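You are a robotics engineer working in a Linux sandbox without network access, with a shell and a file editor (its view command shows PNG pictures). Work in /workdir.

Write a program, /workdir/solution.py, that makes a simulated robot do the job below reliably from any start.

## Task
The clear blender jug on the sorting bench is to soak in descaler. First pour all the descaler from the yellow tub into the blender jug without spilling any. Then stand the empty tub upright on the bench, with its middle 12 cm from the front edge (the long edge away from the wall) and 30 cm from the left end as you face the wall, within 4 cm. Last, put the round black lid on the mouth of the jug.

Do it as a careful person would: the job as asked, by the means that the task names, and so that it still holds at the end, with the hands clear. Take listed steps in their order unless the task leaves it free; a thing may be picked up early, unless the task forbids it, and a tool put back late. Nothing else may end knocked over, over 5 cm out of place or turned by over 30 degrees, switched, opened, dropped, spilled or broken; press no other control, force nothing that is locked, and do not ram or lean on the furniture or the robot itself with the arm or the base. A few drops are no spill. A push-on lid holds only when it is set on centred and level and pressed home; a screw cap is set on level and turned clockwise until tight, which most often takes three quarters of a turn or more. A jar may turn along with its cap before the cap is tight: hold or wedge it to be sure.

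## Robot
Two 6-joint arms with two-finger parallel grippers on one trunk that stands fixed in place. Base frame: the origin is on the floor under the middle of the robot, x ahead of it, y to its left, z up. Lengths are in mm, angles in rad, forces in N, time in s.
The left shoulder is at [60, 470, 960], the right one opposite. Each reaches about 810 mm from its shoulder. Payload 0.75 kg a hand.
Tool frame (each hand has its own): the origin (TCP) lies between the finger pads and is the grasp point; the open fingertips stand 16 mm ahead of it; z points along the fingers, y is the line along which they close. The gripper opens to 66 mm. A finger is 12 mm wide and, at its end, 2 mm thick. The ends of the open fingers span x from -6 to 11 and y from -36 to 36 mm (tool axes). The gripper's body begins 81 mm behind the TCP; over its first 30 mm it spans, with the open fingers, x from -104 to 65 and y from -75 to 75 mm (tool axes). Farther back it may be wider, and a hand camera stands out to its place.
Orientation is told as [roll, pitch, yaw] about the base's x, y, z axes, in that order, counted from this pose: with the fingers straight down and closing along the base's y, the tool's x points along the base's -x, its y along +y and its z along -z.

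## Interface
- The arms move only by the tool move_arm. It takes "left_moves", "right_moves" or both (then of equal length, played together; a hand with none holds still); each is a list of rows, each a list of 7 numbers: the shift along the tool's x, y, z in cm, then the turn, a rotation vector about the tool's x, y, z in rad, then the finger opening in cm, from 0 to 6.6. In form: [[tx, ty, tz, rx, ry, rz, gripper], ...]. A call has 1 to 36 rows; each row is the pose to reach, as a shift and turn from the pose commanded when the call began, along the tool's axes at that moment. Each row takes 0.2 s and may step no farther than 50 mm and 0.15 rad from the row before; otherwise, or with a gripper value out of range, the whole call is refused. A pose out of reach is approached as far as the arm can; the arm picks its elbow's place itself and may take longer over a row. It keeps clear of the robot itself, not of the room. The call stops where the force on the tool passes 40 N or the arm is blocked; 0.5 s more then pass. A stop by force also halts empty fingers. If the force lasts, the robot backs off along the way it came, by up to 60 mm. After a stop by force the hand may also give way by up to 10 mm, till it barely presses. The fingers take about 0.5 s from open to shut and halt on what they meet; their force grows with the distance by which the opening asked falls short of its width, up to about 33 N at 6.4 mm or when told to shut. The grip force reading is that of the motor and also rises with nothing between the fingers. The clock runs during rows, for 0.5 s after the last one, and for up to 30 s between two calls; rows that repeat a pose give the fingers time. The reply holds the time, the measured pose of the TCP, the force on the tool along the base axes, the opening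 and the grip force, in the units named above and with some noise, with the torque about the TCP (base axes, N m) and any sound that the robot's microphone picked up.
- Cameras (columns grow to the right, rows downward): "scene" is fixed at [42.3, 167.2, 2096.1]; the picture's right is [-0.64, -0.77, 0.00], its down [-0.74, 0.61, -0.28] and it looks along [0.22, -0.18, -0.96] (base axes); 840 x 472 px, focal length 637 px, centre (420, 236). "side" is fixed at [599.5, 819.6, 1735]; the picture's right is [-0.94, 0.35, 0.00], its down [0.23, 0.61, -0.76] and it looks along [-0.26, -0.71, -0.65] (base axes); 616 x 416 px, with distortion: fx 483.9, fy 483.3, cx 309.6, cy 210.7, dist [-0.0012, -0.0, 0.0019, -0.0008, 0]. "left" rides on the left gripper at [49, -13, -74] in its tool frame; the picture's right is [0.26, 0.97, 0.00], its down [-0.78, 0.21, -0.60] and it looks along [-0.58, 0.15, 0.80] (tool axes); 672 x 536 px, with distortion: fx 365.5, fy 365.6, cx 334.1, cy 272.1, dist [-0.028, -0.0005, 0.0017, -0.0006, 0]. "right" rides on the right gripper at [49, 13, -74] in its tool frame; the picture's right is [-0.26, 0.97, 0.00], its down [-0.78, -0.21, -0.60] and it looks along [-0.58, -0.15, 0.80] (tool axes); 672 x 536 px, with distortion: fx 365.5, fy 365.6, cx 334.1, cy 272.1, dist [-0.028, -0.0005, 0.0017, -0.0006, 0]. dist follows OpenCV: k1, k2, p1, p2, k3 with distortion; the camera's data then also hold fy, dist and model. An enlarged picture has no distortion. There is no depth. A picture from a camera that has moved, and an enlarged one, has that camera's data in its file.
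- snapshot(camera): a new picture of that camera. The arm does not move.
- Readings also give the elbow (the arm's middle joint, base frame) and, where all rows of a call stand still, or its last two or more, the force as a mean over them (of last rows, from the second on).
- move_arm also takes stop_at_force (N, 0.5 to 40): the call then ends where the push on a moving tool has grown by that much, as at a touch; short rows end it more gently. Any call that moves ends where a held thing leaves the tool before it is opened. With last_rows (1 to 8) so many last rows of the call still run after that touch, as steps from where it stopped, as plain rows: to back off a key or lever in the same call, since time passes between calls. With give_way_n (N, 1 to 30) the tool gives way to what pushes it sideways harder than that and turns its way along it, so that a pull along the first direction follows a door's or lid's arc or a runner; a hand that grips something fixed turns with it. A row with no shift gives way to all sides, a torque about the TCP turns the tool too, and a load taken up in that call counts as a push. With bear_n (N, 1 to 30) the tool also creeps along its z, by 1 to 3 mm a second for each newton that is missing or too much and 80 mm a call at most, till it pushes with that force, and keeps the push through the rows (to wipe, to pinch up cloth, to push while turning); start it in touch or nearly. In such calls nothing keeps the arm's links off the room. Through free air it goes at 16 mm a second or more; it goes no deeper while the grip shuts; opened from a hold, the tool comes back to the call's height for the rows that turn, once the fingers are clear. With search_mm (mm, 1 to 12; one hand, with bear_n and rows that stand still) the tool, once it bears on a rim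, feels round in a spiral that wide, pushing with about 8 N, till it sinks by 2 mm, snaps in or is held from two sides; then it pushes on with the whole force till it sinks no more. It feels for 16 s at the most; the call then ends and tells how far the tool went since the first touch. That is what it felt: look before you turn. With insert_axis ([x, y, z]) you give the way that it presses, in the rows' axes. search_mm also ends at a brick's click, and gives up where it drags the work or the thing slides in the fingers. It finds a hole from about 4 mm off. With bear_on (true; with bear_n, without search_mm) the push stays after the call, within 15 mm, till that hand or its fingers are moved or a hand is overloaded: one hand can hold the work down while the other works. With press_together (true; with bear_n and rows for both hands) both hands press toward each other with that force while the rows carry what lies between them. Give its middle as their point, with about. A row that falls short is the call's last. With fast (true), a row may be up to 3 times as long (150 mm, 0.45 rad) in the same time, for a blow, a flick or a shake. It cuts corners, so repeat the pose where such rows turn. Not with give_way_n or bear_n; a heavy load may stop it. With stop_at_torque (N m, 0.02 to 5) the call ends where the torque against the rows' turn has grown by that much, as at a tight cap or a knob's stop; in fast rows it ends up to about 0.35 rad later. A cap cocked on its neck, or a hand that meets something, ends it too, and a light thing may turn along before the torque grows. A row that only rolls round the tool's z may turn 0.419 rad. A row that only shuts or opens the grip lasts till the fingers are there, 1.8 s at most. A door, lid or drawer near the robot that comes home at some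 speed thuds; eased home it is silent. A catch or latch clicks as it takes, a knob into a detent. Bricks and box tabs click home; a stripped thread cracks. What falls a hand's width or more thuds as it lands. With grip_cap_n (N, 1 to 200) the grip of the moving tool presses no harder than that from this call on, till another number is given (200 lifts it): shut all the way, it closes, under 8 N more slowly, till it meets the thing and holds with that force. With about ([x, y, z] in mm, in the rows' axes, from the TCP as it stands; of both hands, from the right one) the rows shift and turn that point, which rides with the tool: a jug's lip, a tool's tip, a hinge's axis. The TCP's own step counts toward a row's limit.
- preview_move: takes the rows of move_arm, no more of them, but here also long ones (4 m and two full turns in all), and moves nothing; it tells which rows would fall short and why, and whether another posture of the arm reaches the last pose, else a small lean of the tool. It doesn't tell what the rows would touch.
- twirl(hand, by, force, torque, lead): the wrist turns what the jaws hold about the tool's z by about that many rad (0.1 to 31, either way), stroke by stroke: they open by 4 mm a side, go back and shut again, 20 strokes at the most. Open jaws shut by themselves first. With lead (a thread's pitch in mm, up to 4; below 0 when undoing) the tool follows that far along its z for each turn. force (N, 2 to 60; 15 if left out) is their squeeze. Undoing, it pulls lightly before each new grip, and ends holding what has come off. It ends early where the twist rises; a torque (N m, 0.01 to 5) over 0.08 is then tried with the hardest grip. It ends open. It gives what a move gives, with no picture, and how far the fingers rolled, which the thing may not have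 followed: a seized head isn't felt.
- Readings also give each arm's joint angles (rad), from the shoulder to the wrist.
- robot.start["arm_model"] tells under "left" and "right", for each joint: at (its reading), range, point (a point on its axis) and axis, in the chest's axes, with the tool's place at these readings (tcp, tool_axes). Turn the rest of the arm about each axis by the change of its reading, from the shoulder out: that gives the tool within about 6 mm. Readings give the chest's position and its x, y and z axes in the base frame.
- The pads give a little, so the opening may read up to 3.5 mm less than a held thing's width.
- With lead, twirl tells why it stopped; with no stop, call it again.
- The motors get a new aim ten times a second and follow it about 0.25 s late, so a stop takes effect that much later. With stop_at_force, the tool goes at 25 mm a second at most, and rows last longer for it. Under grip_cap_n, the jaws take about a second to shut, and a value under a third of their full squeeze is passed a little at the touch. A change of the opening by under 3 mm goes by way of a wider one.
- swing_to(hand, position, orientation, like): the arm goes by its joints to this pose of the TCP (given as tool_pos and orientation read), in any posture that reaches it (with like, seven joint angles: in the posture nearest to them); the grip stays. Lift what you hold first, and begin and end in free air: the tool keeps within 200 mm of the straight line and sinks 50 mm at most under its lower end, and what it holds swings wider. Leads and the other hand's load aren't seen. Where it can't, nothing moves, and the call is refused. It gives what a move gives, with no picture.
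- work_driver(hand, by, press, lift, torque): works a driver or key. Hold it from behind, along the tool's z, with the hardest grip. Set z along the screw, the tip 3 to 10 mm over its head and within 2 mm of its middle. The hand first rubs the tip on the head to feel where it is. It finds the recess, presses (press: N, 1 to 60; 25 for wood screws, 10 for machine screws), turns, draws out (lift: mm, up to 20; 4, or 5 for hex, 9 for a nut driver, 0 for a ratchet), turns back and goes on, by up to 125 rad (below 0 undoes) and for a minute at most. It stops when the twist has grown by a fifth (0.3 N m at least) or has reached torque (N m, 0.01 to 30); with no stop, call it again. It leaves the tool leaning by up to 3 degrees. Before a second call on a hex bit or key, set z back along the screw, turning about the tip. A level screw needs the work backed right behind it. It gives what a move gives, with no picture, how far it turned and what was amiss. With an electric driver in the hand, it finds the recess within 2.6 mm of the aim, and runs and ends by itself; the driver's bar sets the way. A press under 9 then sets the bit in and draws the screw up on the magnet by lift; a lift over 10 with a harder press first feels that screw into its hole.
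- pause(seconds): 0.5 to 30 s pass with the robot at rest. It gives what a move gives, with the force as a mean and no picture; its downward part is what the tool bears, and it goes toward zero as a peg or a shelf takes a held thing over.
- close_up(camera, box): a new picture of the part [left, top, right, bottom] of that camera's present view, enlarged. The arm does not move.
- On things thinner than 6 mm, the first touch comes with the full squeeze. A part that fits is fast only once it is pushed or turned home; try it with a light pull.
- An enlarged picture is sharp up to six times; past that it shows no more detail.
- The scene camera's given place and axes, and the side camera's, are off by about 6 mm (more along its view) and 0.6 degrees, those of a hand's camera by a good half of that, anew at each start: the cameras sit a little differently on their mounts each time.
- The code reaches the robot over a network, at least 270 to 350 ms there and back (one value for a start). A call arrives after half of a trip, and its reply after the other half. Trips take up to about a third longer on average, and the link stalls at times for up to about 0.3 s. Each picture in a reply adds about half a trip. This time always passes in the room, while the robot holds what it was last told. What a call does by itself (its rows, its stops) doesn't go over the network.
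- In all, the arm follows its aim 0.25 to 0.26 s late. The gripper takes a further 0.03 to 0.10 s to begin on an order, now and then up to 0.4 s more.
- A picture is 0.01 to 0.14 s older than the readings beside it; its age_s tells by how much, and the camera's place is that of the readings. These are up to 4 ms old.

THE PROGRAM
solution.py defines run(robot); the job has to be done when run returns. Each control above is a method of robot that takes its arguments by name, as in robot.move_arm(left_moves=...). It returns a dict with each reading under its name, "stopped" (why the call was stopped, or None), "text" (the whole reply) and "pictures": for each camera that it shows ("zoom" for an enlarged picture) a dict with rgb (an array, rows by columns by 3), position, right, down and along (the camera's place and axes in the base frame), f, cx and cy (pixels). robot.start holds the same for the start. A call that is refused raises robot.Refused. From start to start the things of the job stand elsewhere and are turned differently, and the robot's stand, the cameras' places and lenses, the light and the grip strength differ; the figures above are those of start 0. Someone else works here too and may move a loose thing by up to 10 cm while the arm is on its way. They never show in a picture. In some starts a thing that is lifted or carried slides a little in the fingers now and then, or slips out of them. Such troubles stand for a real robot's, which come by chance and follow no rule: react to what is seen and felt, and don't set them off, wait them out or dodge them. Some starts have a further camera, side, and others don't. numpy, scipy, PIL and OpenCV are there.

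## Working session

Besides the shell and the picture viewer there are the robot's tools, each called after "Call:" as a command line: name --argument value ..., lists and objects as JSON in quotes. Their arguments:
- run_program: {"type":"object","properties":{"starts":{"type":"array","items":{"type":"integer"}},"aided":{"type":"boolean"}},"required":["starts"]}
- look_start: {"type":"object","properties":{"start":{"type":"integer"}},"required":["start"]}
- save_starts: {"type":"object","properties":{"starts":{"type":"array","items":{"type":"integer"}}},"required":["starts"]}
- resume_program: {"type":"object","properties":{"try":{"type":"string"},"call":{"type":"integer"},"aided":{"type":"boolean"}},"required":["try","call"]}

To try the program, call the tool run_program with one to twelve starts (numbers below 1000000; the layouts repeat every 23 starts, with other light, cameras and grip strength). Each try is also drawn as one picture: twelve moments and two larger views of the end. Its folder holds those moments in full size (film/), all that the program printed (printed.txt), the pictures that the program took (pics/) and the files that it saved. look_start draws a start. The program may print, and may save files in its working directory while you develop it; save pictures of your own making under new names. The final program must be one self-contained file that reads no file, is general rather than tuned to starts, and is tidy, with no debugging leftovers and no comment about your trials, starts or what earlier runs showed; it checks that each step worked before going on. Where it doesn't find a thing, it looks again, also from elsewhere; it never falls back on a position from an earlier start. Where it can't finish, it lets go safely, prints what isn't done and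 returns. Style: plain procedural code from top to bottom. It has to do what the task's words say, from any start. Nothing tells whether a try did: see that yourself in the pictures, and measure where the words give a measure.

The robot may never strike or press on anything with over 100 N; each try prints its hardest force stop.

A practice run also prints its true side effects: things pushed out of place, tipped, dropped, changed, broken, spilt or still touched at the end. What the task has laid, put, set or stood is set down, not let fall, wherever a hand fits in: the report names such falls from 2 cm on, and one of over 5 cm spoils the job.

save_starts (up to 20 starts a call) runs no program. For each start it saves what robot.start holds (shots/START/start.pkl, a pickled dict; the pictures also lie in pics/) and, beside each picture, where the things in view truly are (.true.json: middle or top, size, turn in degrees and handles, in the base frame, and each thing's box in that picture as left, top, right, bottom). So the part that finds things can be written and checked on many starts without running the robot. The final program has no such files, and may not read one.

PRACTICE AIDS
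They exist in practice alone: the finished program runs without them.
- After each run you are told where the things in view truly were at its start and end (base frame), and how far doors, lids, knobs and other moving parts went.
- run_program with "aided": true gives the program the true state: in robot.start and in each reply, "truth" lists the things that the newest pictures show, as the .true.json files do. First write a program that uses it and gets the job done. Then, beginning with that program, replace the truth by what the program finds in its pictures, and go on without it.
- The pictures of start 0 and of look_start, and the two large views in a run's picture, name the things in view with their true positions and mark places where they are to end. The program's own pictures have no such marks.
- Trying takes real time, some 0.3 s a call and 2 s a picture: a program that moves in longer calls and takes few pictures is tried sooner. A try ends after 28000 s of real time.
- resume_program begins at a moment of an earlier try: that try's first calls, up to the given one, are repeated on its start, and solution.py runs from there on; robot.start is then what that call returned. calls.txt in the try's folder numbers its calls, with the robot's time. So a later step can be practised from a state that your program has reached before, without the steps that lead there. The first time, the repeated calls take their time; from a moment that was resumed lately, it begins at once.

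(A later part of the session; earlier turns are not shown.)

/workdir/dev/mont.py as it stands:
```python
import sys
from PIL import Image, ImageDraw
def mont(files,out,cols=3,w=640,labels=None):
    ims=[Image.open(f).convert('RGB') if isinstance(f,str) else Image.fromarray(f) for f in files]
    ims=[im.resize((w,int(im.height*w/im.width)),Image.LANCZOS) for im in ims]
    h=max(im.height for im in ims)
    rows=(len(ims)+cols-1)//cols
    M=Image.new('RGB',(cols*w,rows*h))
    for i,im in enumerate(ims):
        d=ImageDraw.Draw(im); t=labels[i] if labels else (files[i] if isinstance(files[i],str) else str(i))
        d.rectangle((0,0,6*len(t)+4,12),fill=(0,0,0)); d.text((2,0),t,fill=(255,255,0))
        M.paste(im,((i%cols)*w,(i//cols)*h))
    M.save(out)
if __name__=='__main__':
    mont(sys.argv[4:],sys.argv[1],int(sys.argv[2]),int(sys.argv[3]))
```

```bash
cd /workdir; ls -R runs | head -80; cut -c1-900 runs/003_start0/printed.txt | head -90; cat runs/003_start0/calls.txt
```

```text
runs:
003_start0

runs/003_start0:
calls.txt
film
film.png
pics
printed.txt
solution.py

runs/003_start0/film:
00_0s.png
01_0s.png
02_0s.png
03_5s.png
04_5s.png
05_5s.png
06_5s.png
07_5s.png
08_5s.png
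09_10s.png
10_10s.png
11_10s.png

runs/003_start0/pics:
000_left.json
000_left.png
000_right.json
000_right.png
000_scene.json
000_scene.png
000_side.json
000_side.png
001_zoom.json
001_zoom.png
002_zoom.json
002_zoom.png
003_zoom.json
003_zoom.png
004_zoom.json
004_zoom.png
005_zoom.json
005_zoom.png
006_zoom.json
006_zoom.png
012_left.json
012_left.png
/workdir/runs/003_start0 ['Refused', 'start']
scene flat cell tub 1.3571441173553467 3.37 times; it has an f, cx and cy of its own {'zoom': {'position': array([  42.3,  167.2, 2096.1]), 'right': array([-0.6413, -0.7673,  0.    ]), 'down': array([-0.7358,  0.615 , -0.2835]), 'along': array([ 0.2175, -0.1818, -0.959 ]), 'f': 2147.0, 'cx': 487.4, 'cy': 333.8, 'age_s': 0.032, 'rgb': (472, 840, 3)}}
scene blender jug 1.1088752746582031 3.37 times; it has an f, cx and cy of its own {'zoom': {'position': array([  42.3,  167.2, 2096.1]), 'right': array([-0.6413, -0.7673,  0.    ]), 'down': array([-0.7358,  0.615 , -0.2835]), 'along': array([ 0.2175, -0.1818, -0.959 ]), 'f': 2147.0, 'cx': 774.0, 'cy': 53.9, 'age_s': 0.031, 'rgb': (472, 840, 3)}}
scene blender lid 0.998626708984375 3.37 times; it has an f, cx and cy of its own {'zoom': {'position': array([  42.3,  167.2, 2096.1]), 'right': array([-0.6413, -0.7673,  0.    ]), 'down': array([-0.7358,  0.615 , -0.2835]), 'along': array([ 0.2175, -0.1818, -0.959 ]), 'f': 2147.0, 'cx': 939.2, 'cy': 492.2, 'age_s': 0.043, 'rgb': (472, 840, 3)}}
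side flat cell tub 1.0335214138031006 2.98 times; it has an f, cx and cy of its own {'zoom': {'position': array([ 599.5,  819.6, 1735. ]), 'right': array([-0.9373,  0.3486,  0.    ]), 'down': array([ 0.2275,  0.6118, -0.7576]), 'along': array([-0.2641, -0.7101, -0.6527]), 'f': 1440.2, 'cx': 434.6, 'cy': 163.0, 'age_s': 0.043, 'rgb': (417, 616, 3)}}
side blender jug 0.9849896430969238 2.98 times; it has an f, cx and cy of its own {'zoom': {'position': array([ 599.5,  819.6, 1735. ]), 'right': array([-0.9373,  0.3486,  0.    ]), 'down': array([ 0.2275,  0.6118, -0.7576]), 'along': array([-0.2641, -0.7101, -0.6527]), 'f': 1441.1, 'cx': 288.7, 'cy': 38.0, 'age_s': 0.022, 'rgb': (417, 616, 3)}}
side blender lid 0.849663496017456 2.98 times; it has an f, cx and cy of its own {'zoom': {'position': array([ 599.5,  819.6, 1735. ]), 'right': array([-0.9373,  0.3486,  0.    ]), 'down': array([ 0.2275,  0.6118, -0.7576]), 'along': array([-0.2641, -0.7101, -0.6527]), 'f': 1441.1, 'cx': 714.2, 'cy': -63.1, 'age_s': 0.017, 'rgb': (417, 616, 3)}}
1.325324535369873 time_s: 5.2
left_tool_pos: [298.5, 470.1, 1207.1]
left_orientation: [0.002, 0.002, 0.002]
left_wrist_force: [-10.4, 0.8, -13.4]
left_moment: [-0.07, -0.37, -0.06]
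left_gripper_width: 66.0
left_finger_force: 0.0
left_joint angles: [0.0, -0.279, 0.0, 1.358, -0.002, 2.066, 0.002]
left_elbow: [34.9, 470.0, 1265.1]
right_tool_pos: [300.5, -470.0, 1158.7]
right_orientation: [0.003, 0.003, 0.001]
right_wrist_force: [-1.2, 0.7, -0.6]
right_moment: [-0.07, 0.04, -0.03]
right_gripper_width: 66.0
right_finger_force: 0.0
right_joint angles: [-0.002, -0.337, 0.0, 1.583, 0.003, 1.901, -0.003]
right_elbow: [17.0, -470.1, 1262.8]
left joints allow a turn about the tool's z of: [2.967, -2.967]
chest position: [0.2, -0.0, 959.9]
chest axes: [[1.0, 0.0, 0.0], [0.0, 1.0, 0.0], [0.0, 0.0, 1.0]] ['stopped', 'text', 'time_s', 'left_tool_pos', 'left_orientation', 'left_wrist_force', 'left_moment', 'left_gripper_width', 'left_finger_force', 'left_joint angles', 'left_elbow', 'right_tool_pos', 'right_orientation', 'right_wrist_force', 'right_moment', 'right_gripper_width', 'right_finger_force', 'right_joint angles', 'right_elbow', "left joints allow a turn about the tool's z of", 'chest position', 'chest axes', 'truth', 'pictures'] []
1.966130256652832 time_s: 7.2
left_tool_pos: [298.6, 470.0, 1207.6]
left_orientation: [0.002, 0.002, 0.002]
left_wrist_force: [-6.6, -0.6, -7.8]
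left_mean force: [-6.99, -0.69, -9.19]
left_moment: [-0.06, 0.03, -0.02]
left_gripper_width: 0.0
left_finger_force: 23.1
left_joint angles: [0.0, -0.278, 0.0, 1.354, -0.002, 2.068, 0.002]
left_elbow: [34.9, 470.0, 1265.1]
right_tool_pos: [300.6, -470.0, 1158.7]
right_orientation: [0.003, 0.003, 0.001]
right_wrist_force: [-0.5, 0.2, 0.0]
right_mean force: [-1.26, 0.4, -0.49]
right_moment: [-0.05, 0.06, -0.04]
right_gripper_width: 66.0
right_finger_force: 0.0
right_joint angles: [-0.002, -0.337, 0.0, 1.583, 0.003, 1.901, -0.003]
right_elbow: [17.0, -470.1, 1262.8]
left joints allow a turn about the tool's z of: [2.967, -2.967]
chest position: [0.2, -0.0, 959.9]
chest axes: [[1.0, 0.0, 0.0], [0.0, 1.0, 0.0], [0.0, 0.0, 1.0]] []
{'stopped': None, 'text': 'left hand would fall short: row 1 (row 1: joint 5 at its end (1 is at the shoulder); short by 460.0 mm and 0.0 rad; no clear posture reaches the last pose from here)', 'left hand would fall short': 'row 1 (row 1: joint 5 at its end (1 is at the shoulder); short by 460.0 mm and 0.0 rad; no clear posture reaches the last pose from here)', 'truth': [{'name': 'flat cell tub', 'centre': [383.0, -68.0, 900.0], 'size': [130.0, 100.0, 80.0], 'yaw': -4.0, 'tilt': 0, 'foot_top_z': [860.0, 940.0]}, {'name': 'blender jug', 'centre': [341.0, 164.0, 963.0], 'size': [190.0, 136.0, 205.0], 'yaw': -47.0, 'tilt': 0, 'foot_top_z': [860.0, 1065.0], 'handles': [[398.0, 103.0, 987.0]]}, {'name': 'sorting bench', 'top': [480.0, -120.0, 860.0], 'size': [700.0, 460.0], 'yaw': -90.0}, {'name': 'blender lid', 'centre': [646.0, 76.0, 879.0], 'size': [148.0, 144.0, 39.0], 'yaw': -120.0, 't
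1.2046992778778076 time_s: 9.0
left_tool_pos: [298.7, 470.0, 1207.8]
left_orientation: [0.002, 0.0, 0.003]
left_wrist_force: [-6.0, -0.6, -7.0]
left_mean force: [-5.16, -1.1, -6.32]
left_moment: [-0.08, 0.01, -0.03]
left_gripper_width: 0.0
left_finger_force: 23.6
left_joint angles: [0.0, -0.278, 0.0, 1.353, -0.002, 2.068, 0.002]
left_elbow: [34.9, 470.0, 1265.1]
right_tool_pos: [300.6, -470.0, 1158.7]
right_orientation: [0.003, 0.003, 0.001]
right_wrist_force: [-1.3, -0.3, -0.6]
right_mean force: [-1.08, 0.58, -0.81]
right_moment: [-0.08, 0.02, -0.05]
right_gripper_width: 66.0
right_finger_force: 0.1
right_joint angles: [-0.002, -0.337, 0.0, 1.583, 0.003, 1.901, -0.005]
right_elbow: [17.0, -470.1, 1262.8]
chest position: [0.2, -0.0, 959.9]
chest axes: [[1.0, 0.0, 0.0], [0.0, 1.0, 0.0], [0.0, 0.0, 1.0]] []
taken ['stopped', 'text', 'taken', 'truth', 'pictures']
1 0.3 s close_up
2 0.9 s close_up
3 1.5 s close_up
4 2.0 s close_up
5 2.6 s close_up
6 3.1 s close_up
7 5.2 s move_arm
8 7.2 s move_arm
9 7.6 s preview_move
10 9.0 s pause
11 9.3 s snapshot
```

```bash
cd /workdir; python3 dev/mont.py out/m1.png 2 900 runs/003_start0/pics/00{1,4,2,5,3,6}_zoom.png
```

```text
(no output)
```

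View /workdir/out/m1.png

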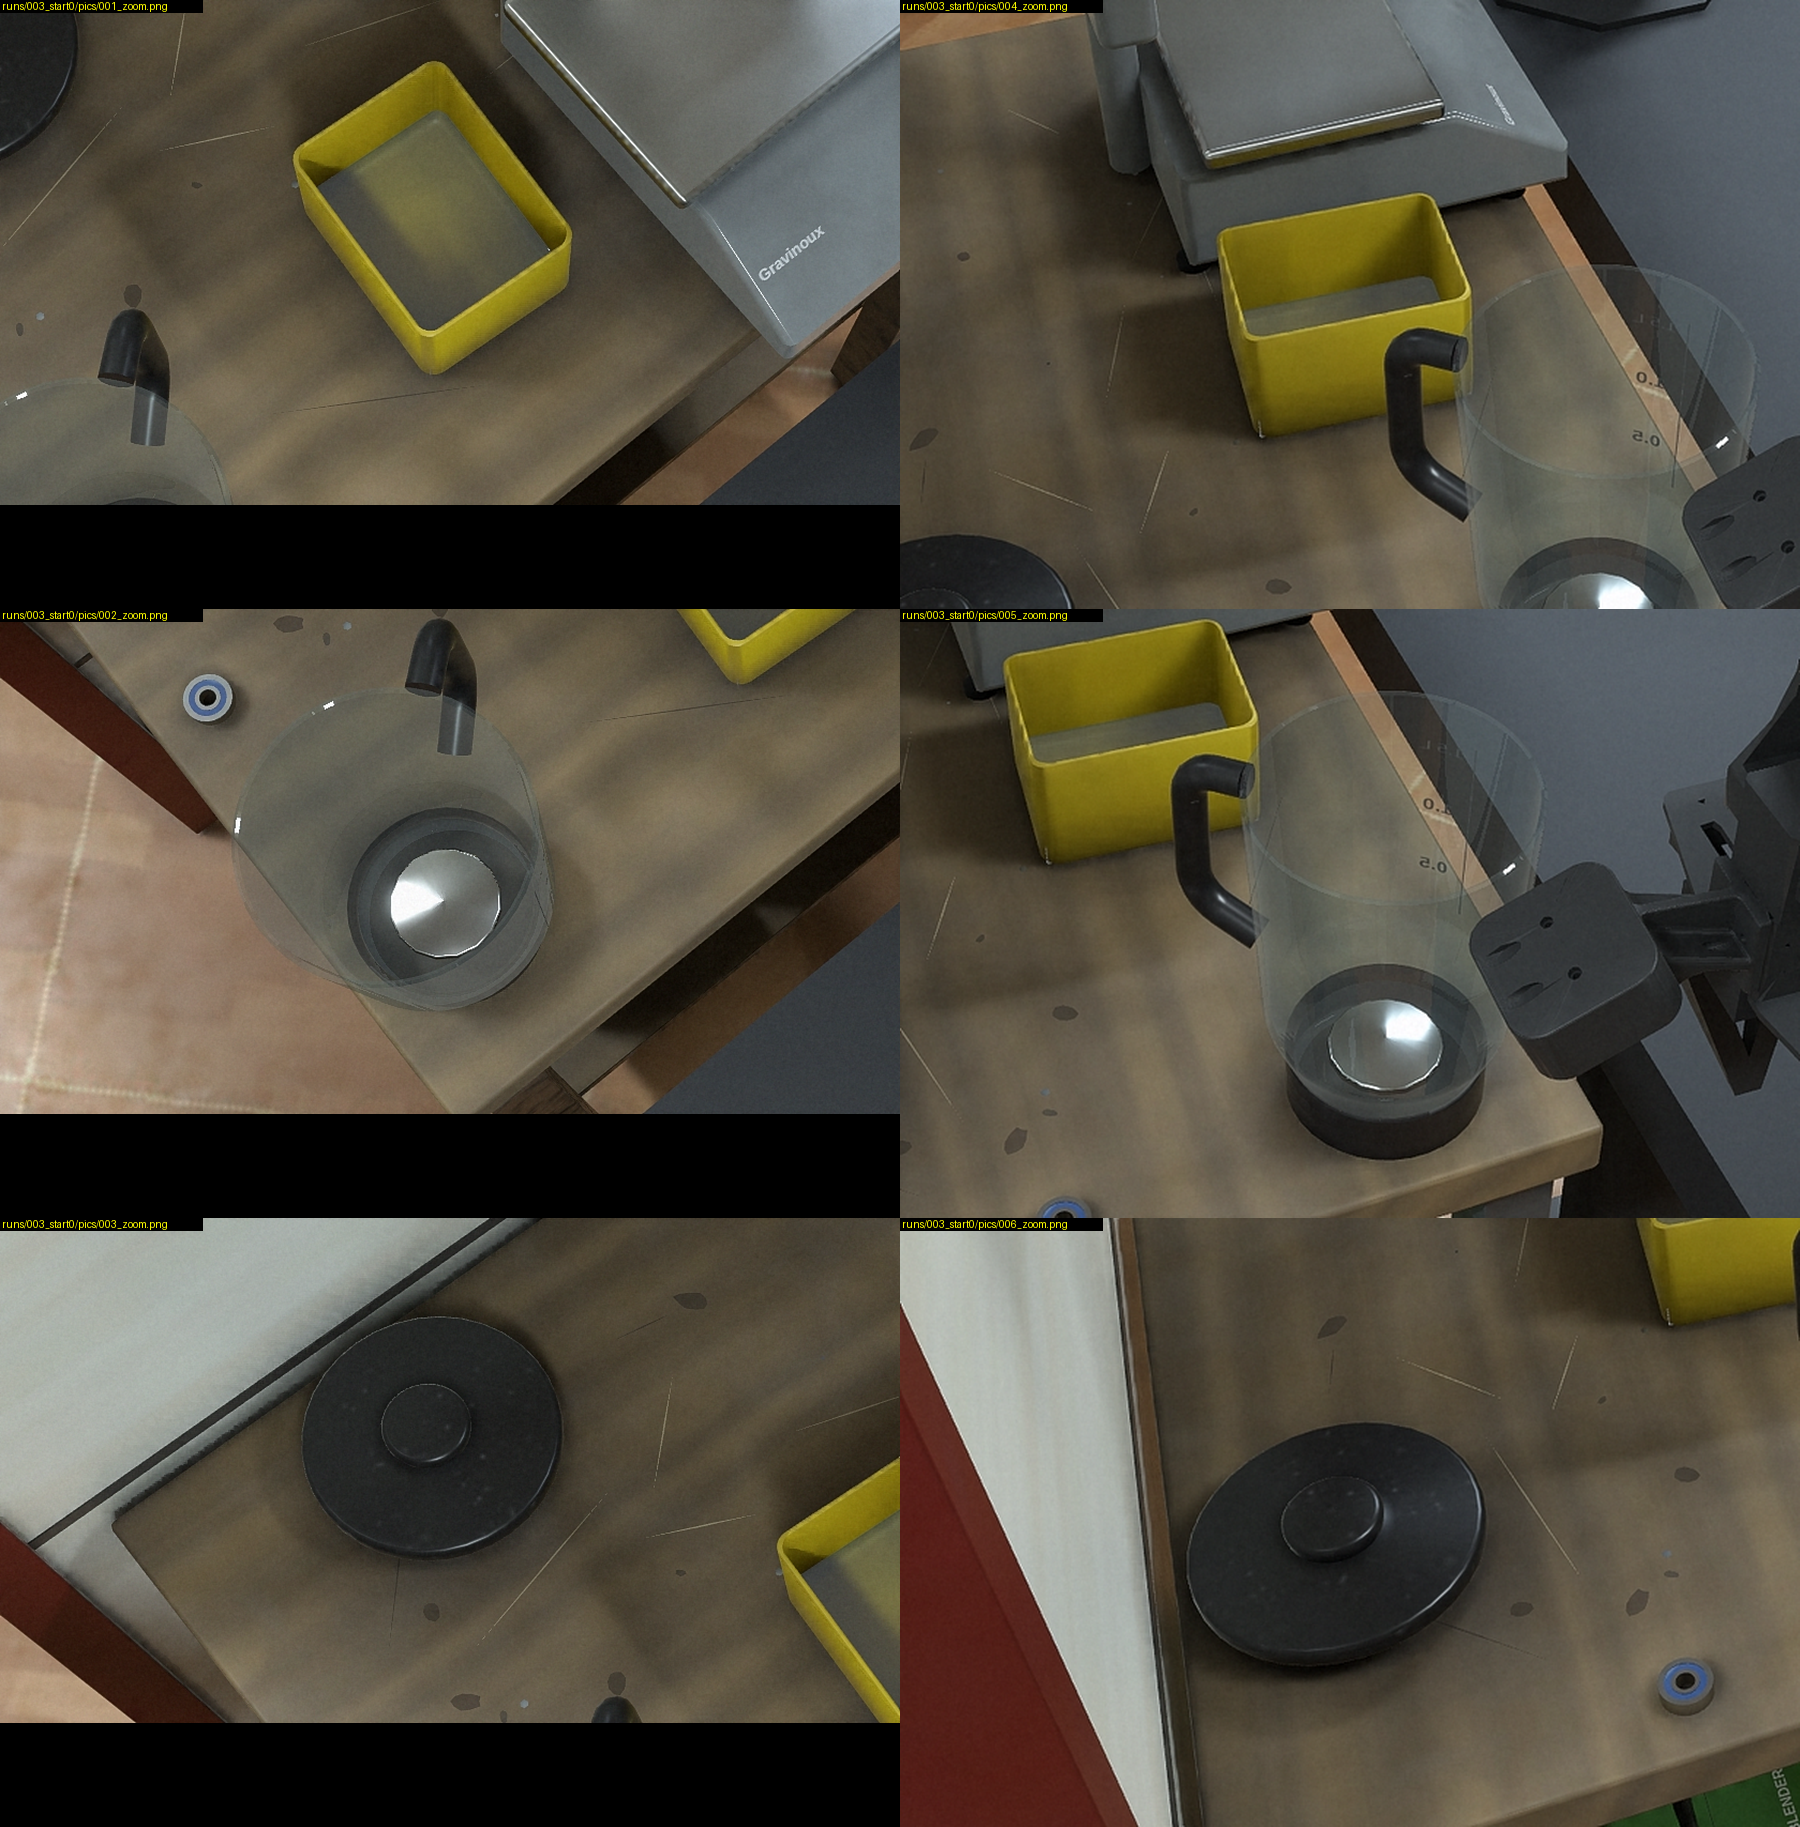

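View /workdir/runs/003_start0/film.png

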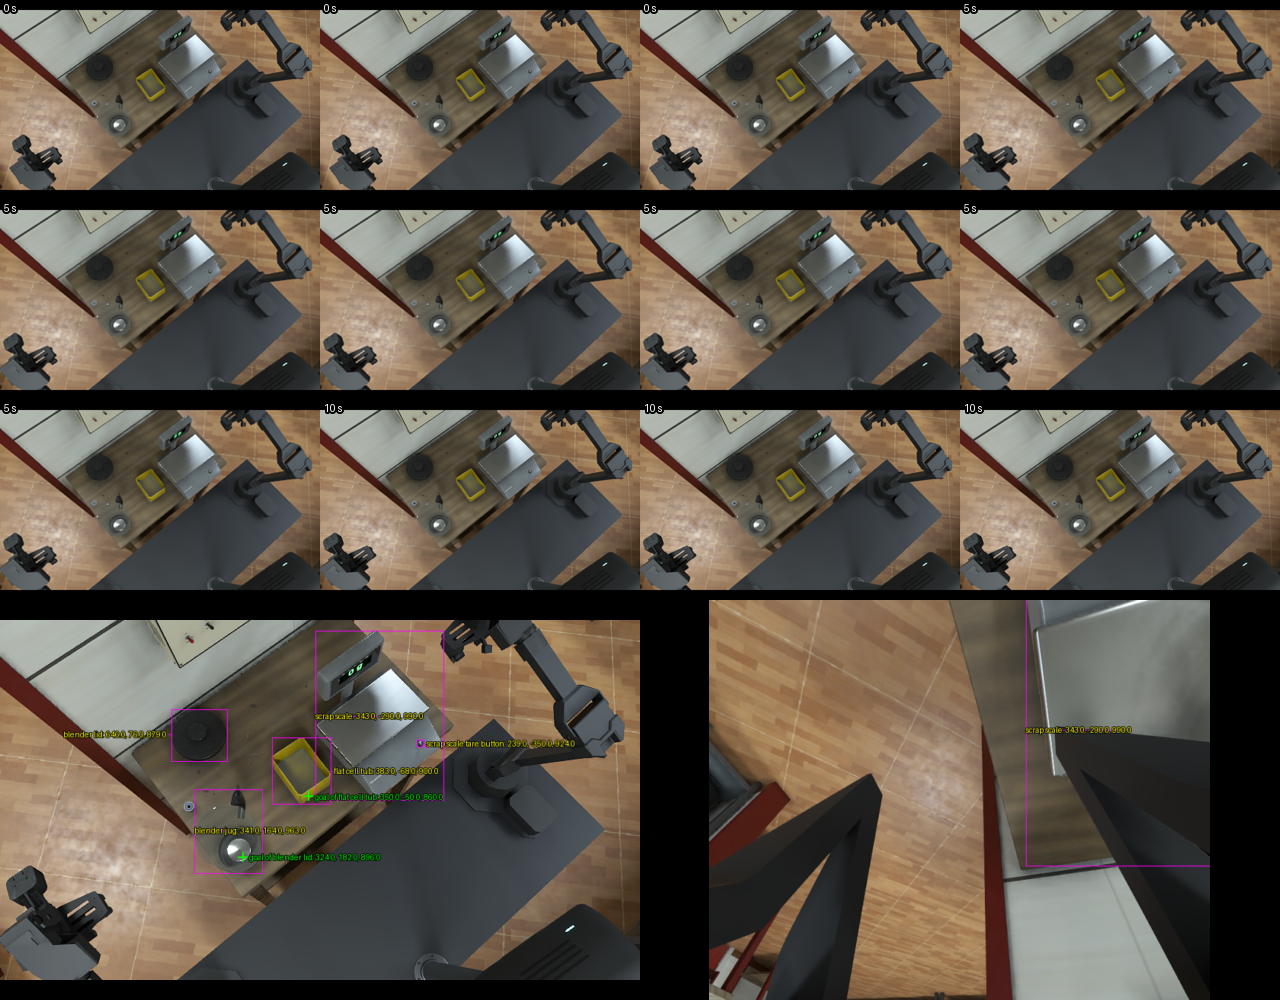

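View /workdir/runs/003_start0/pics/012_left.png

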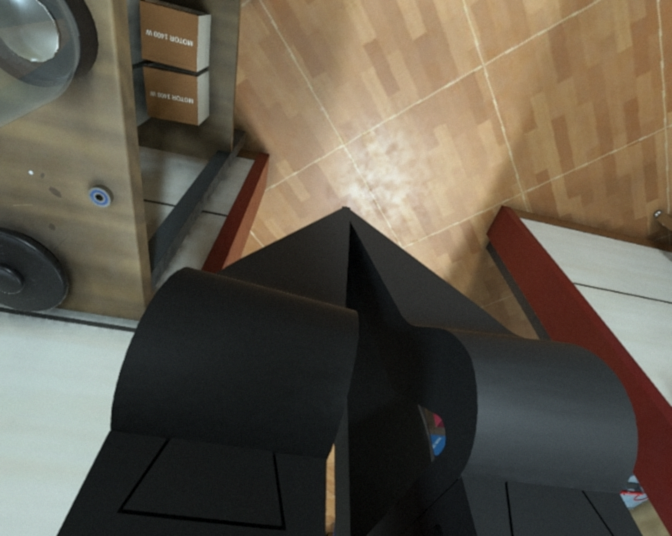

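```bash
cd /workdir; cat > dev/util.py <<'E'
import json,pickle,numpy as np,cv2
from PIL import Image
def loadpic(path):
    c=json.load(open(path.replace('.png','.json')))
    for k in ('position','right','down','along','dist'):
        if k in c: c[k]=np.array(c[k],float)
    c['rgb']=np.array(Image.open(path).convert('RGB'))
    return c
def truth(s):
    return {x['name']:x for x in json.load(open(f'/workdir/shots/{s%23}/pics/000_scene.true.json'))['things']}
def proj(c,p):
    d=np.asarray(p,float)-c['position']; z=d@c['along']
    x=(d@c['right'])/z; y=(d@c['down'])/z
    if 'dist' in c:
        k1,k2,p1,p2,k3=c['dist']; r2=x*x+y*y; g=1+k1*r2+k2*r2*r2+k3*r2**3
        x,y=x*g+2*p1*x*y+p2*(r2+2*x*x),y*g+p1*(r2+2*y*y)+2*p2*x*y
    return np.stack([c['cx']+c['f']*x,c['cy']+c.get('fy',c['f'])*y],-1)
def back(c,uv,z):
    uv=np.asarray(uv,float)
    d=c['along']+np.multiply.outer((uv[...,0]-c['cx'])/c['f'],c['right'])+np.multiply.outer((uv[...,1]-c['cy'])/c.get('fy',c['f']),c['down'])
    return c['position']+d*((z-c['position'][2])/d[...,2])[...,None]
def ortho(c,z,x0,x1,y0,y1,res):
    xs=np.arange(x1,x0,-res); ys=np.arange(y1,y0,-res)
    X,Y=np.meshgrid(xs,ys,indexing='ij')
    uv=proj(c,np.stack([X,Y,np.full_like(X,z)],-1)).astype(np.float32)
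    return cv2.remap(c['rgb'],uv[...,0]-.5,uv[...,1]-.5,cv2.INTER_CUBIC)
def poly(img,uv,col=(255,0,0),closed=True,s=1):
    cv2.polylines(img,[np.round((np.asarray(uv)*s-.5)*16).astype(np.int32)],closed,col,1,cv2.LINE_AA,4)
def circ(c,r,n=72):
    a=np.linspace(0,2*np.pi,n,endpoint=False)
    return np.asarray(c,float)+r*np.stack([np.cos(a),np.sin(a),0*a],-1)
def rect(c,a,b,yaw):
    u=np.array([np.cos(yaw),np.sin(yaw),0]);v=np.array([-np.sin(yaw),np.cos(yaw),0])
    return np.array([np.asarray(c,float)+sa*a/2*u+sb*b/2*v for sa,sb in((1,1),(1,-1),(-1,-1),(-1,1))])
E
cat > dev/o1.py <<'E'
import sys; sys.path.insert(0,'dev')
from util import *; from mont import mont
ims=[]
for s in (0,3,6,9,16,22):
    c=loadpic(f'shots/{s}/pics/000_scene.png');T=truth(s);b=T['sorting bench']
    x0,x1,y0,y1=-150,1100,-750,750
    o=ortho(c,860,x0,x1,y0,y1,2)
    f=lambda P:np.stack([(y1-P[:,1])/2,(x1-P[:,0])/2],-1)
    poly(o,f(rect(b['top'],700,460,np.radians(b['yaw']))))
    poly(o,f(rect(b['top'],740,500,np.radians(b['yaw']))),(0,255,0))
    if 'scrap scale' in T: poly(o,f(rect(T['scrap scale']['centre'],260,280,np.radians(b['yaw']))),(0,255,255))
    ims.append(o)
mont(ims,'out/m1.png',3,750)
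E
python3 dev/o1.py
```

```text
(no output)
```

View /workdir/out/m1.png

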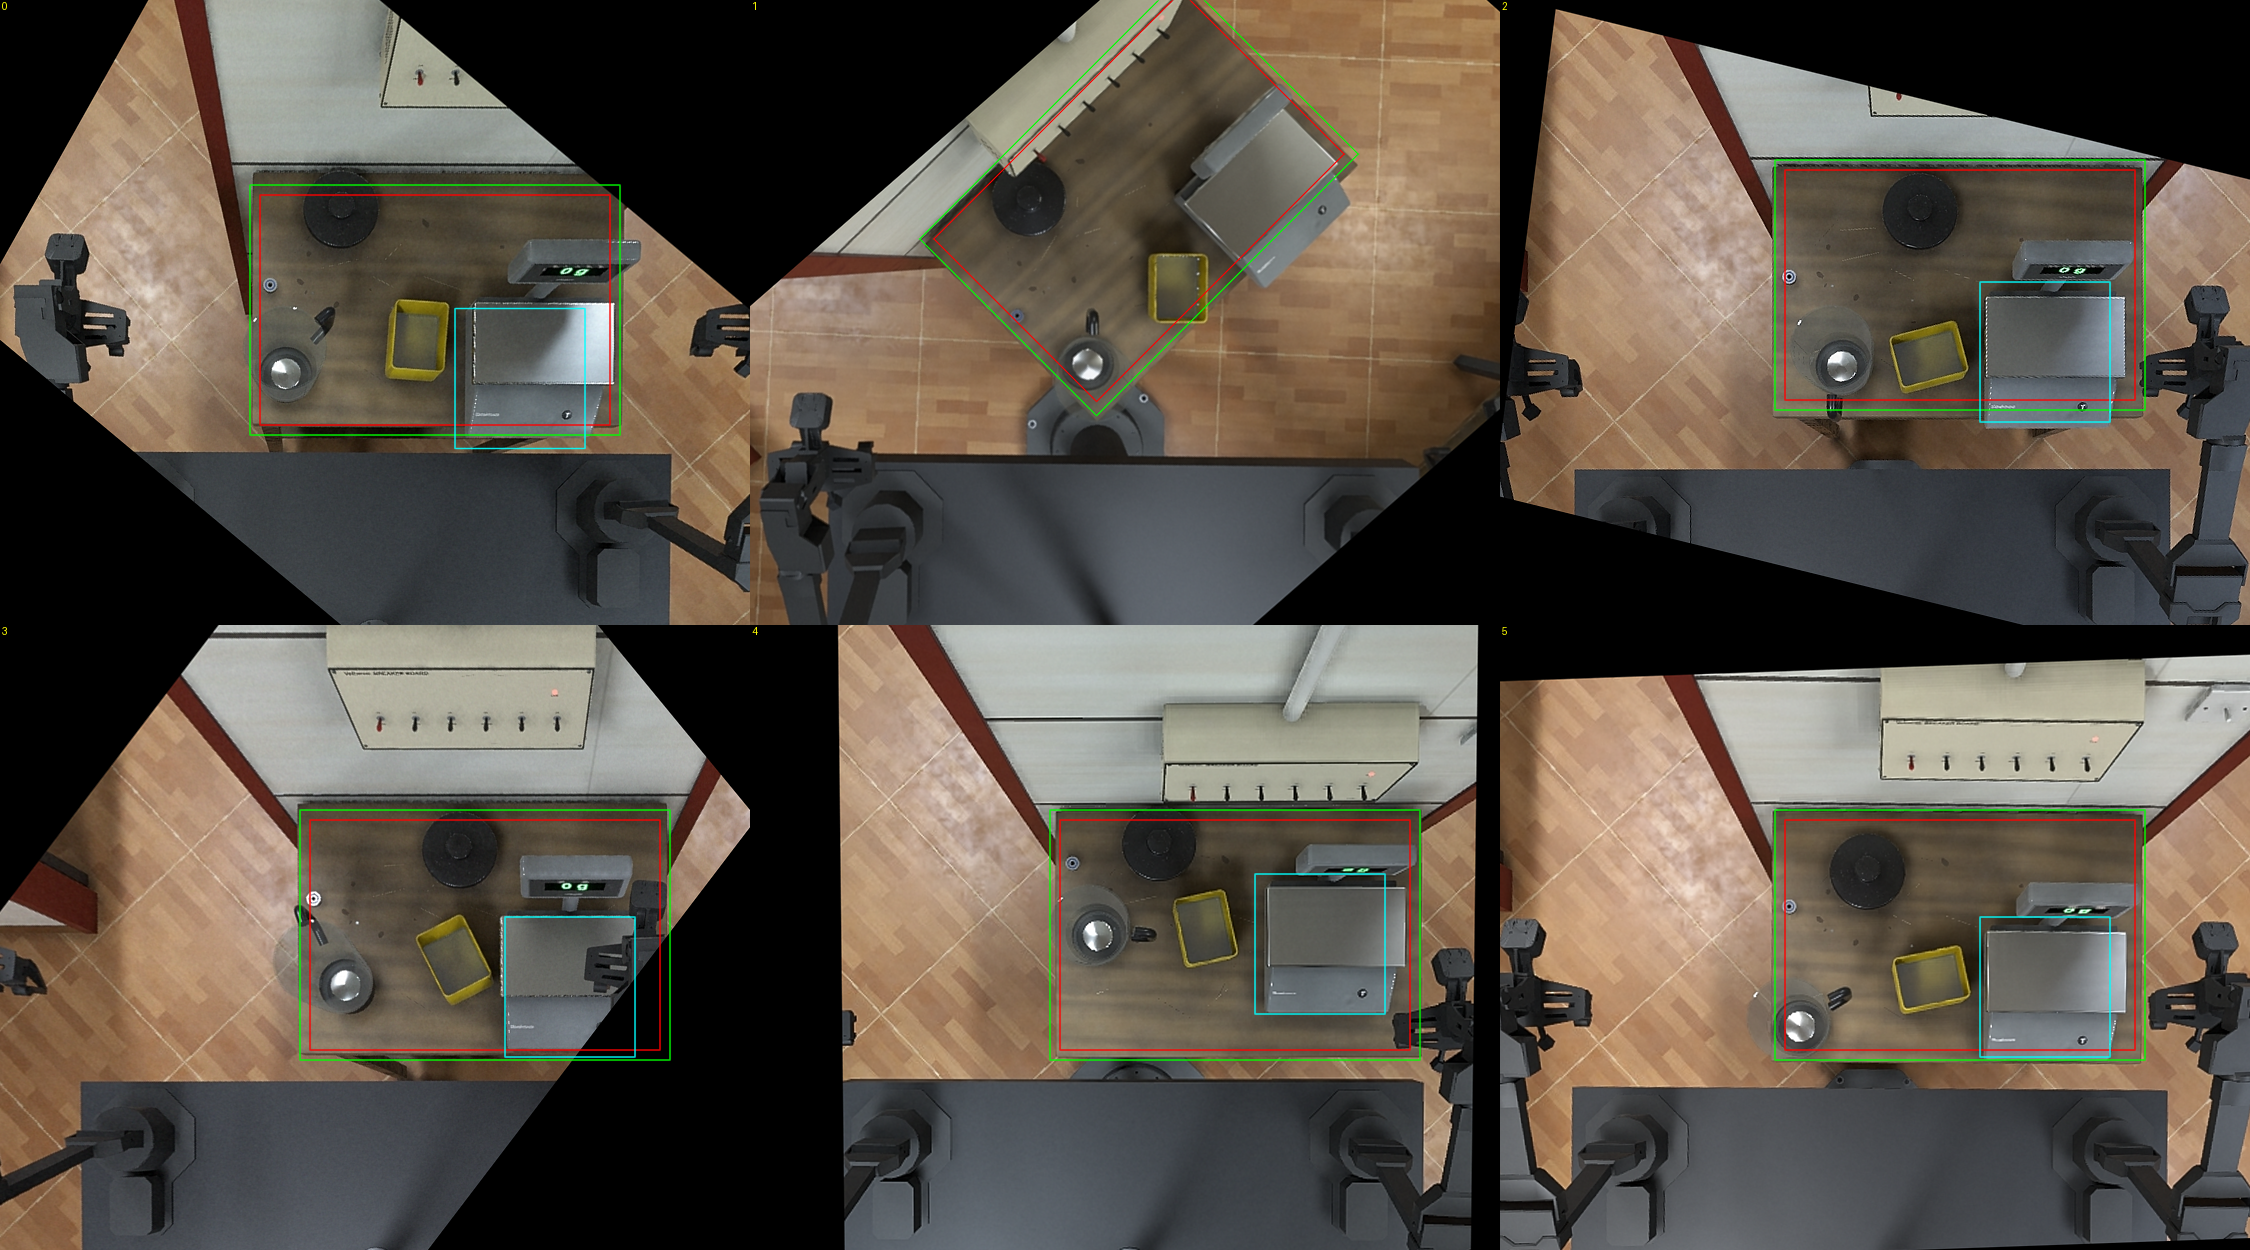

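```bash
cd /workdir; cat > dev/kin.py <<'E'
import numpy as np
from scipy.spatial.transform import Rotation as Rot
SH={'left':np.array([60.,470,960]),'right':np.array([60.,-470,960])}
SIGN={'left':np.array([-1,1,1,-1,1,-1.]),'right':np.ones(6)}
LO=np.array([-2.96,-1.81,0.035,-2.96,-1.83,-2.96]);HI=np.array([2.96,1.22,3.1,2.96,2.19,2.96])
DOWN=np.diag([-1.,1,-1])
def rz(a):
    c,s=np.cos(a),np.sin(a);o=0*c
    return np.stack([np.stack([c,-s,o],-1),np.stack([s,c,o],-1),np.stack([o,o,o+1],-1)],-2)
def ry(a):
    c,s=np.cos(a),np.sin(a);o=0*c
    return np.stack([np.stack([c,o,s],-1),np.stack([o,o+1,o],-1),np.stack([-s,o,c],-1)],-2)
def rx(a):
    c,s=np.cos(a),np.sin(a);o=0*c
    return np.stack([np.stack([o+1,o,o],-1),np.stack([o,c,-s],-1),np.stack([o,s,c],-1)],-2)
def fk(h,q):
    q=np.asarray(q,float)
    A=rz(q[...,0]); F=A@ry(q[...,1]+q[...,2])
    E=SH[h]+(A@ry(q[...,1]))@np.array([60.,0,300]); W=E+300*F[...,2]
    R=F@rz(q[...,3])@ry(q[...,4])@rz(q[...,5])
    return W+200*R[...,2],R,E,W
def wrap(a): return (a+np.pi)%(2*np.pi)-np.pi
def ik(h,p,R,flip=False):
    W=p-200*R[...,2]-SH[h]
    a=np.arctan2(W[...,1],W[...,0]); r=np.hypot(W[...,0],W[...,1]); d=np.hypot(r,W[...,2])
    L1=np.hypot(60,300);L2=300.;o=np.arctan2(60,300)
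    c=(d*d-L1*L1-L2*L2)/(2*L1*L2); bend=np.arccos(np.clip(c,-1,1))
    q1=np.arctan2(r,W[...,2])-np.arctan2(L2*np.sin(bend),L1+L2*np.cos(bend))-o
    q2=bend+o
    M=np.swapaxes(rz(a)@ry(q1+q2),-1,-2)@R
    s=-1 if flip else 1
    q4=s*np.arccos(np.clip(M[...,2,2],-1,1))
    q3=np.arctan2(s*M[...,1,2],s*M[...,0,2]); q5=np.arctan2(s*M[...,2,1],-s*M[...,2,0])
    return np.stack([a,q1,q2,q3,q4,q5],-1),d
def pose(r,h):
    return np.array(r[h+'_tool_pos']), Rot.from_euler('xyz',r[h+'_orientation']).as_matrix()@DOWN
def joints(r,h):
    return np.delete(np.array(r[h+'_joint angles']),2)*SIGN[h]
def tool_R(z,x):
    z=np.array(z,float);z/=np.linalg.norm(z);x=np.array(x,float);x-=z*(x@z);x/=np.linalg.norm(x)
    return np.stack([x,np.cross(z,x),z],-1)
def ang(Ra,Rb): return np.linalg.norm(Rot.from_matrix(Ra.T@Rb).as_rotvec())
class Arm:
    def __init__(s,robot): s.robot=robot; s.r=robot.start; s.grip={'left':6.6,'right':6.6}
    def pose(s,h): return pose(s.r,h)
    def q(s,h): return joints(s.r,h)
    def follow(s,h,P,R,**kw):
        """P,R: dense poses starting after the present one"""
        n=len(P);i=0
        p0,R0=s.pose(h)
        while i<n:
            j=min(n,i+36)
            rows=[list(R0.T@(P[k]-p0)/10)+list(Rot.from_matrix(R0.T@R[k]).as_rotvec())+[s.grip[h]] for k in range(i,j)]
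            s.r=s.robot.move_arm(**{h+'_moves':[[float(v) for v in r] for r in rows]},**kw)
            if s.r['stopped']: print('stopped',s.r['stopped']); return False
            p0,R0=P[j-1],R[j-1]; i=j
        return True
    def line(s,h,p,R,mm=25,rad=.1,**kw):
        p0,R0=s.pose(h); v=Rot.from_matrix(R0.T@R).as_rotvec()
        n=int(max(1,np.ceil(np.linalg.norm(p-p0)/mm),np.ceil(np.linalg.norm(v)/rad)))
        t=np.arange(1,n+1)/n
        return s.follow(h,p0+np.outer(t,p-p0),R0@Rot.from_rotvec(np.outer(t,v)).as_matrix(),**kw)
    def joint(s,h,q,mm=35,rad=.12):
        q0=s.q(h); t=np.linspace(0,1,200)[:,None]
        P,R,_,_=fk(h,q0+t*(q-q0))
        st=np.maximum(np.linalg.norm(np.diff(P,axis=0),axis=1)/mm,Rot.from_matrix(np.swapaxes(R[:-1],1,2)@R[1:]).magnitude()/rad)
        st=np.maximum(st,np.abs(q-q0).max()/199/.2)
        c=np.r_[0,np.cumsum(st)]; n=int(np.ceil(c[-1]))
        tt=np.interp(np.arange(1,n+1)/n*c[-1],c,t[:,0])[:,None]
        P,R,_,_=fk(h,q0+tt*(q-q0))
        return s.follow(h,P,R)
    def fingers(s,h,w,n=4,**kw):
        s.grip[h]=w
        s.r=s.robot.move_arm(**{h+'_moves':[[0,0,0,0,0,0,w]]*n},**kw)
    def show(s,h,tag=''):
        r=s.r
        print(tag,'t',r['time_s'],r[h+'_tool_pos'],r[h+'_orientation'],'q',s.q(h).round(2),'F',r[h+'_wrist_force'],'M',r[h+'_moment'],'w',r[h+'_gripper_width'],r[h+'_finger_force'],[ (k,v) for k,v in r.items() if 'sound' in k or 'hear' in k])
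E
cat > solution.py <<'E'
import sys; sys.path.insert(0,'/workdir/dev')
from kin import *
from util import proj
def zoom(robot,cam,p,w):
    c=robot.start['pictures'][cam]; u=proj(c,p); H,W=c['rgb'].shape[:2]
    return robot.close_up(camera=cam,box=[float(u[0]-w),float(u[1]-w*H/W),float(u[0]+w),float(u[1]+w*H/W)])
def run(robot):
    A=Arm(robot)
    for h in SH:
        p,R,_,_=fk(h,A.q(h)); print(p,A.pose(h)[0],ang(R,A.pose(h)[1]),ik(h,*A.pose(h)))
    def go(h,p,z,x,tag):
        R=tool_R(z,x); p=np.array(p,float); q,d=ik(h,p,R); print(tag,'target',p,q.round(2),d)
        A.joint(h,q); A.show(h,tag); print('   err',(A.pose(h)[0]-p).round(1),np.degrees(Rot.from_matrix(A.pose(h)[1]@R.T).as_rotvec()).round(1))
        robot.snapshot(camera=h)
    go('right',[300,-470,1250],[.3,0,-1],[-1,0,0],'up')
    go('right',[350,-110,1150],[0,0,-1],[-.6,-.8,0],'tub hi')
    go('right',[350,-110,1030],[0,0,-1],[-.6,-.8,0],'tub lo')
    zoom(robot,'side',[350,-110,1100],110)
    zoom(robot,'scene',[350,-110,1100],130)
    go('right',[350,-110,1150],[0,0,-1],[-.6,-.8,0],'tub hi')
    go('right',[300,-470,1250],[.3,0,-1],[-1,0,0],'up')
    go('left',[300,330,1200],[.1,-.1,-1],[-.5,.8,0],'jug')
    go('left',[280,230,1200],[-.1,.1,-1],[-.5,.8,0],'jug2')
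    go('left',[450,400,1150],[.4,-.1,-1],[-1,0,0],'via')
    go('left',[560,300,1000],[.3,-.4,-1],[-.6,.8,0],'lid')
    go('left',[590,280,930],[.4,-.6,-.7],[-.6,.8,0],'lid low')
    zoom(robot,'side',[590,280,1000],110)
    go('left',[560,380,880],[.5,-.5,-.8],[-.6,.8,0],'lid lower')
    c=robot.snapshot(camera='left')['pictures']['left']
    u=proj(c,[646,76,879]); print(u)
    robot.close_up(camera='left',box=[float(u[0]-130),float(u[1]-100),float(u[0]+130),float(u[1]+100)])
    go('left',[450,400,1150],[.4,-.1,-1],[-1,0,0],'via')
E
```

```text
(no output)
```

Call:
run_program --starts '[0]' --aided true

```text
start 0: the program ran to its end; ended at 38 s after 29 calls; force stops 0; side effects: none; picture: runs/004_start0/film.png
truly, at the start (base frame, mm): flat cell tub middle [383.0, -68.0, 900.0], turned -4.0 degrees; blender jug middle [341.0, 164.0, 963.0], turned -47.0 degrees; sorting bench top [480.0, -120.0, 860.0], turned -90.0 degrees; blender lid middle [646.0, 76.0, 879.0], turned -120.0 degrees; scrap scale tare button middle [239.0, -350.0, 924.0], slid to -0.0 (shut 0.0, open 2.0); scrap scale middle [343.0, -290.0, 990.0], turned -90.0 degrees; breaker board till switch middle [646.0, -255.0, 1235.0], turned to 44.0 degrees (shut 0.0, open 44.0); ball bearing middle [503.0, 214.0, 864.0], turned -6.0 degrees; breaker board test switch middle [646.0, -205.0, 1235.0], turned to 44.0 degrees (shut 0.0, open 44.0)
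truly, at the end (base frame, mm): flat cell tub middle [383.0, -68.0, 900.0], turned -4.0 degrees; blender jug middle [341.0, 164.0, 963.0], turned -47.0 degrees; sorting bench top [480.0, -120.0, 860.0], turned -90.0 degrees; blender lid middle [646.0, 76.0, 879.0], turned -120.0 degrees; ball bearing middle [503.0, 214.0, 864.0], turned -6.0 degrees; scrap scale tare button middle [239.0, -350.0, 924.0], slid to -0.0 (shut 0.0, open 2.0); scrap scale middle [343.0, -290.0, 990.0], turned -90.0 degrees; breaker board till switch middle [646.0, -255.0, 1235.0], turned to 44.0 degrees (shut 0.0, open 44.0); workshop light wall switch middle [714.0, -450.0, 1245.0], turned to 44.0 degrees (shut 0.0, open 44.0); breaker board test switch middle [646.0, -205.0, 1235.0], turned to 44.0 degrees (shut 0.0, open 44.0)
truly, parts that move: scrap scale tare button slides from 0 (shut) to 2 (open) mm: -0 at the start, -0 to -0 on the way, -0 at the end; breaker board till switch turns from 0 (shut) to 44 (open) degrees: 44 at the start, 44 to 44 on the way, 44 at the end; breaker board test switch turns from 0 (shut) to 44 (open) degrees: 44 at the start, 44 to 44 on the way, 44 at the end; workshop light wall switch turns from 0 (shut) to 44 (open) degrees: 44 at the start, 44 to 44 on the way, 44 at the end; breaker board video switch turns from 0 (shut) to 44 (open) degrees: 44 at the start, 44 to 44 on the way, 44 at the end; breaker board desk switch turns from 0 (shut) to 44 (open) degrees: 44 at the start, 44 to 44 on the way, 44 at the end; breaker board motors switch turns from 0 (shut) to 44 (open) degrees: 44 at the start, 44 to 44 on the way, 44 at the end; breaker board main switch turns from 0 (shut) to 44 (open) degrees: 44 at the start, 44 to 44 on the way, 44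 at the end
14976
tub hi t 11.4 [344.9, -115.6, 1163.6] [0.0, -0.036, 0.929] q [ 0.89  0.54  0.41  0.    2.16 -0.04] F [-13.1, -17.3, -13.4] M [0.32, -0.15, 0.06] w 66.0 0.0 []
   err [-5.1 -5.6 13.6] [ 1.7 -1.2  0.1]
up target [ 300. -470. 1250.] [ 0.   -0.38  1.31  0.    1.93  0.  ] 514.9975262768593
up t 15.4 [301.5, -470.1, 1246.1] [0.007, -0.278, 0.005] q [-0.01 -0.38  1.32  0.01  1.93 -0.01] F [8.8, 0.6, 13.8] M [-0.07, 0.41, -0.02] w 66.0 0.1 []
   err [ 1.5 -0.1 -3.9] [0.4 0.8 0.4]
jug target [ 300.  330. 1200.] [-0.5  -0.26  1.37 -0.04  1.89  0.5 ] 504.7810629099662
jug t 18.7 [298.3, 332.6, 1199.2] [0.037, -0.129, -1.005] q [-0.5  -0.26  1.38 -0.03  1.9   0.49] F [-8.3, 5.4, -10.9] M [0.2, 0.16, 0.08] w 66.0 0.1 []
   err [-1.7  2.6 -0.8] [0.5 0.  0.7]
jug2 target [ 280.  230. 1200.] [-0.83  0.11  0.96 -0.01  2.22  0.19] 562.9146284442531
jug2 t 21.0 [282.5, 233.8, 1200.4] [-0.03, 0.108, -1.028] q [-0.81  0.08  0.98 -0.01  2.19  0.21] F [-10.6, 11.1, -16.9] M [-0.3, -0.17, -0.07] w 66.0 0.0 []
   err [2.5 3.8 0.4] [-1.3 -1.  -0.7]
via target [ 450.  400. 1150.] [-0.16 -0.1   1.44 -0.03  1.42 -0.18] 493.0361077365979
via t 24.4 [453.8, 397.8, 1141.0] [-0.099, -0.345, 0.026] q [-0.17 -0.07  1.43 -0.03  1.43 -0.18] F [15.2, -3.7, 10.1] M [0.15, 0.32, -0.05] w 66.0 0.0 []
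   err [ 3.8 -2.2 -9. ] [ 0.4  1.8 -0.6]
lid target [ 560.  300. 1000.] [-0.22  0.35  1.36 -0.33  1.09  0.81] 506.7709383940697
lid t 27.4 [557.5, 305.5, 1010.2] [0.011, -0.47, -0.913] q [-0.21  0.33  1.37 -0.33  1.09  0.8 ] F [-16.7, 3.5, -3.1] M [0.21, 0.34, -0.09] w 66.0 0.1 []
   err [-2.5  5.5 10.2] [ 0.1 -0.7  1.1]
lid low target [590. 280. 930.] [-0.16  0.46  1.57 -0.91  0.73  1.33] 468.81642249269976
lid low t 29.8 [595.0, 274.4, 935.3] [-0.061, -0.813, -0.904] q [-0.16  0.47  1.54 -0.92  0.74  1.35] F [3.1, -0.5, 5.6] M [0.0, 0.26, -0.27] w 66.0 0.1 []
   err [ 5.  -5.6  5.3] [-0.2 -1.2 -1.2]
lid lower target [560. 380. 880.] [ 0.01  0.39  1.84 -1.    0.6   1.75] 412.3181750261183
lid lower t 32.6 [558.3, 379.7, 863.2] [0.114, -0.696, -0.996] q [ 0.01  0.43  1.83 -1.    0.6   1.74] F [17.0, 0.8, -6.0] M [-0.07, 0.16, -0.3] w 66.0 0.1 []
   err [ -1.7  -0.3 -16.8] [-0.6  2.2  0.4]
[157.89202417 335.5255492 ]
via target [ 450.  400. 1150.] [-0.16 -0.1   1.44 -0.03  1.42 -0.18] 493.0361077365979
via t 37.3 [444.6, 398.5, 1147.8] [-0.098, -0.382, 0.038] q [-0.18 -0.12  1.47 -0.02  1.4  -0.19] F [1.0, 0.4, -8.1] M [-0.13, -0.29, -0.06] w 66.0 0.1 []
   err [-5.4 -1.5 -2.2] [ 0.5 -0.3  0.1]
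```

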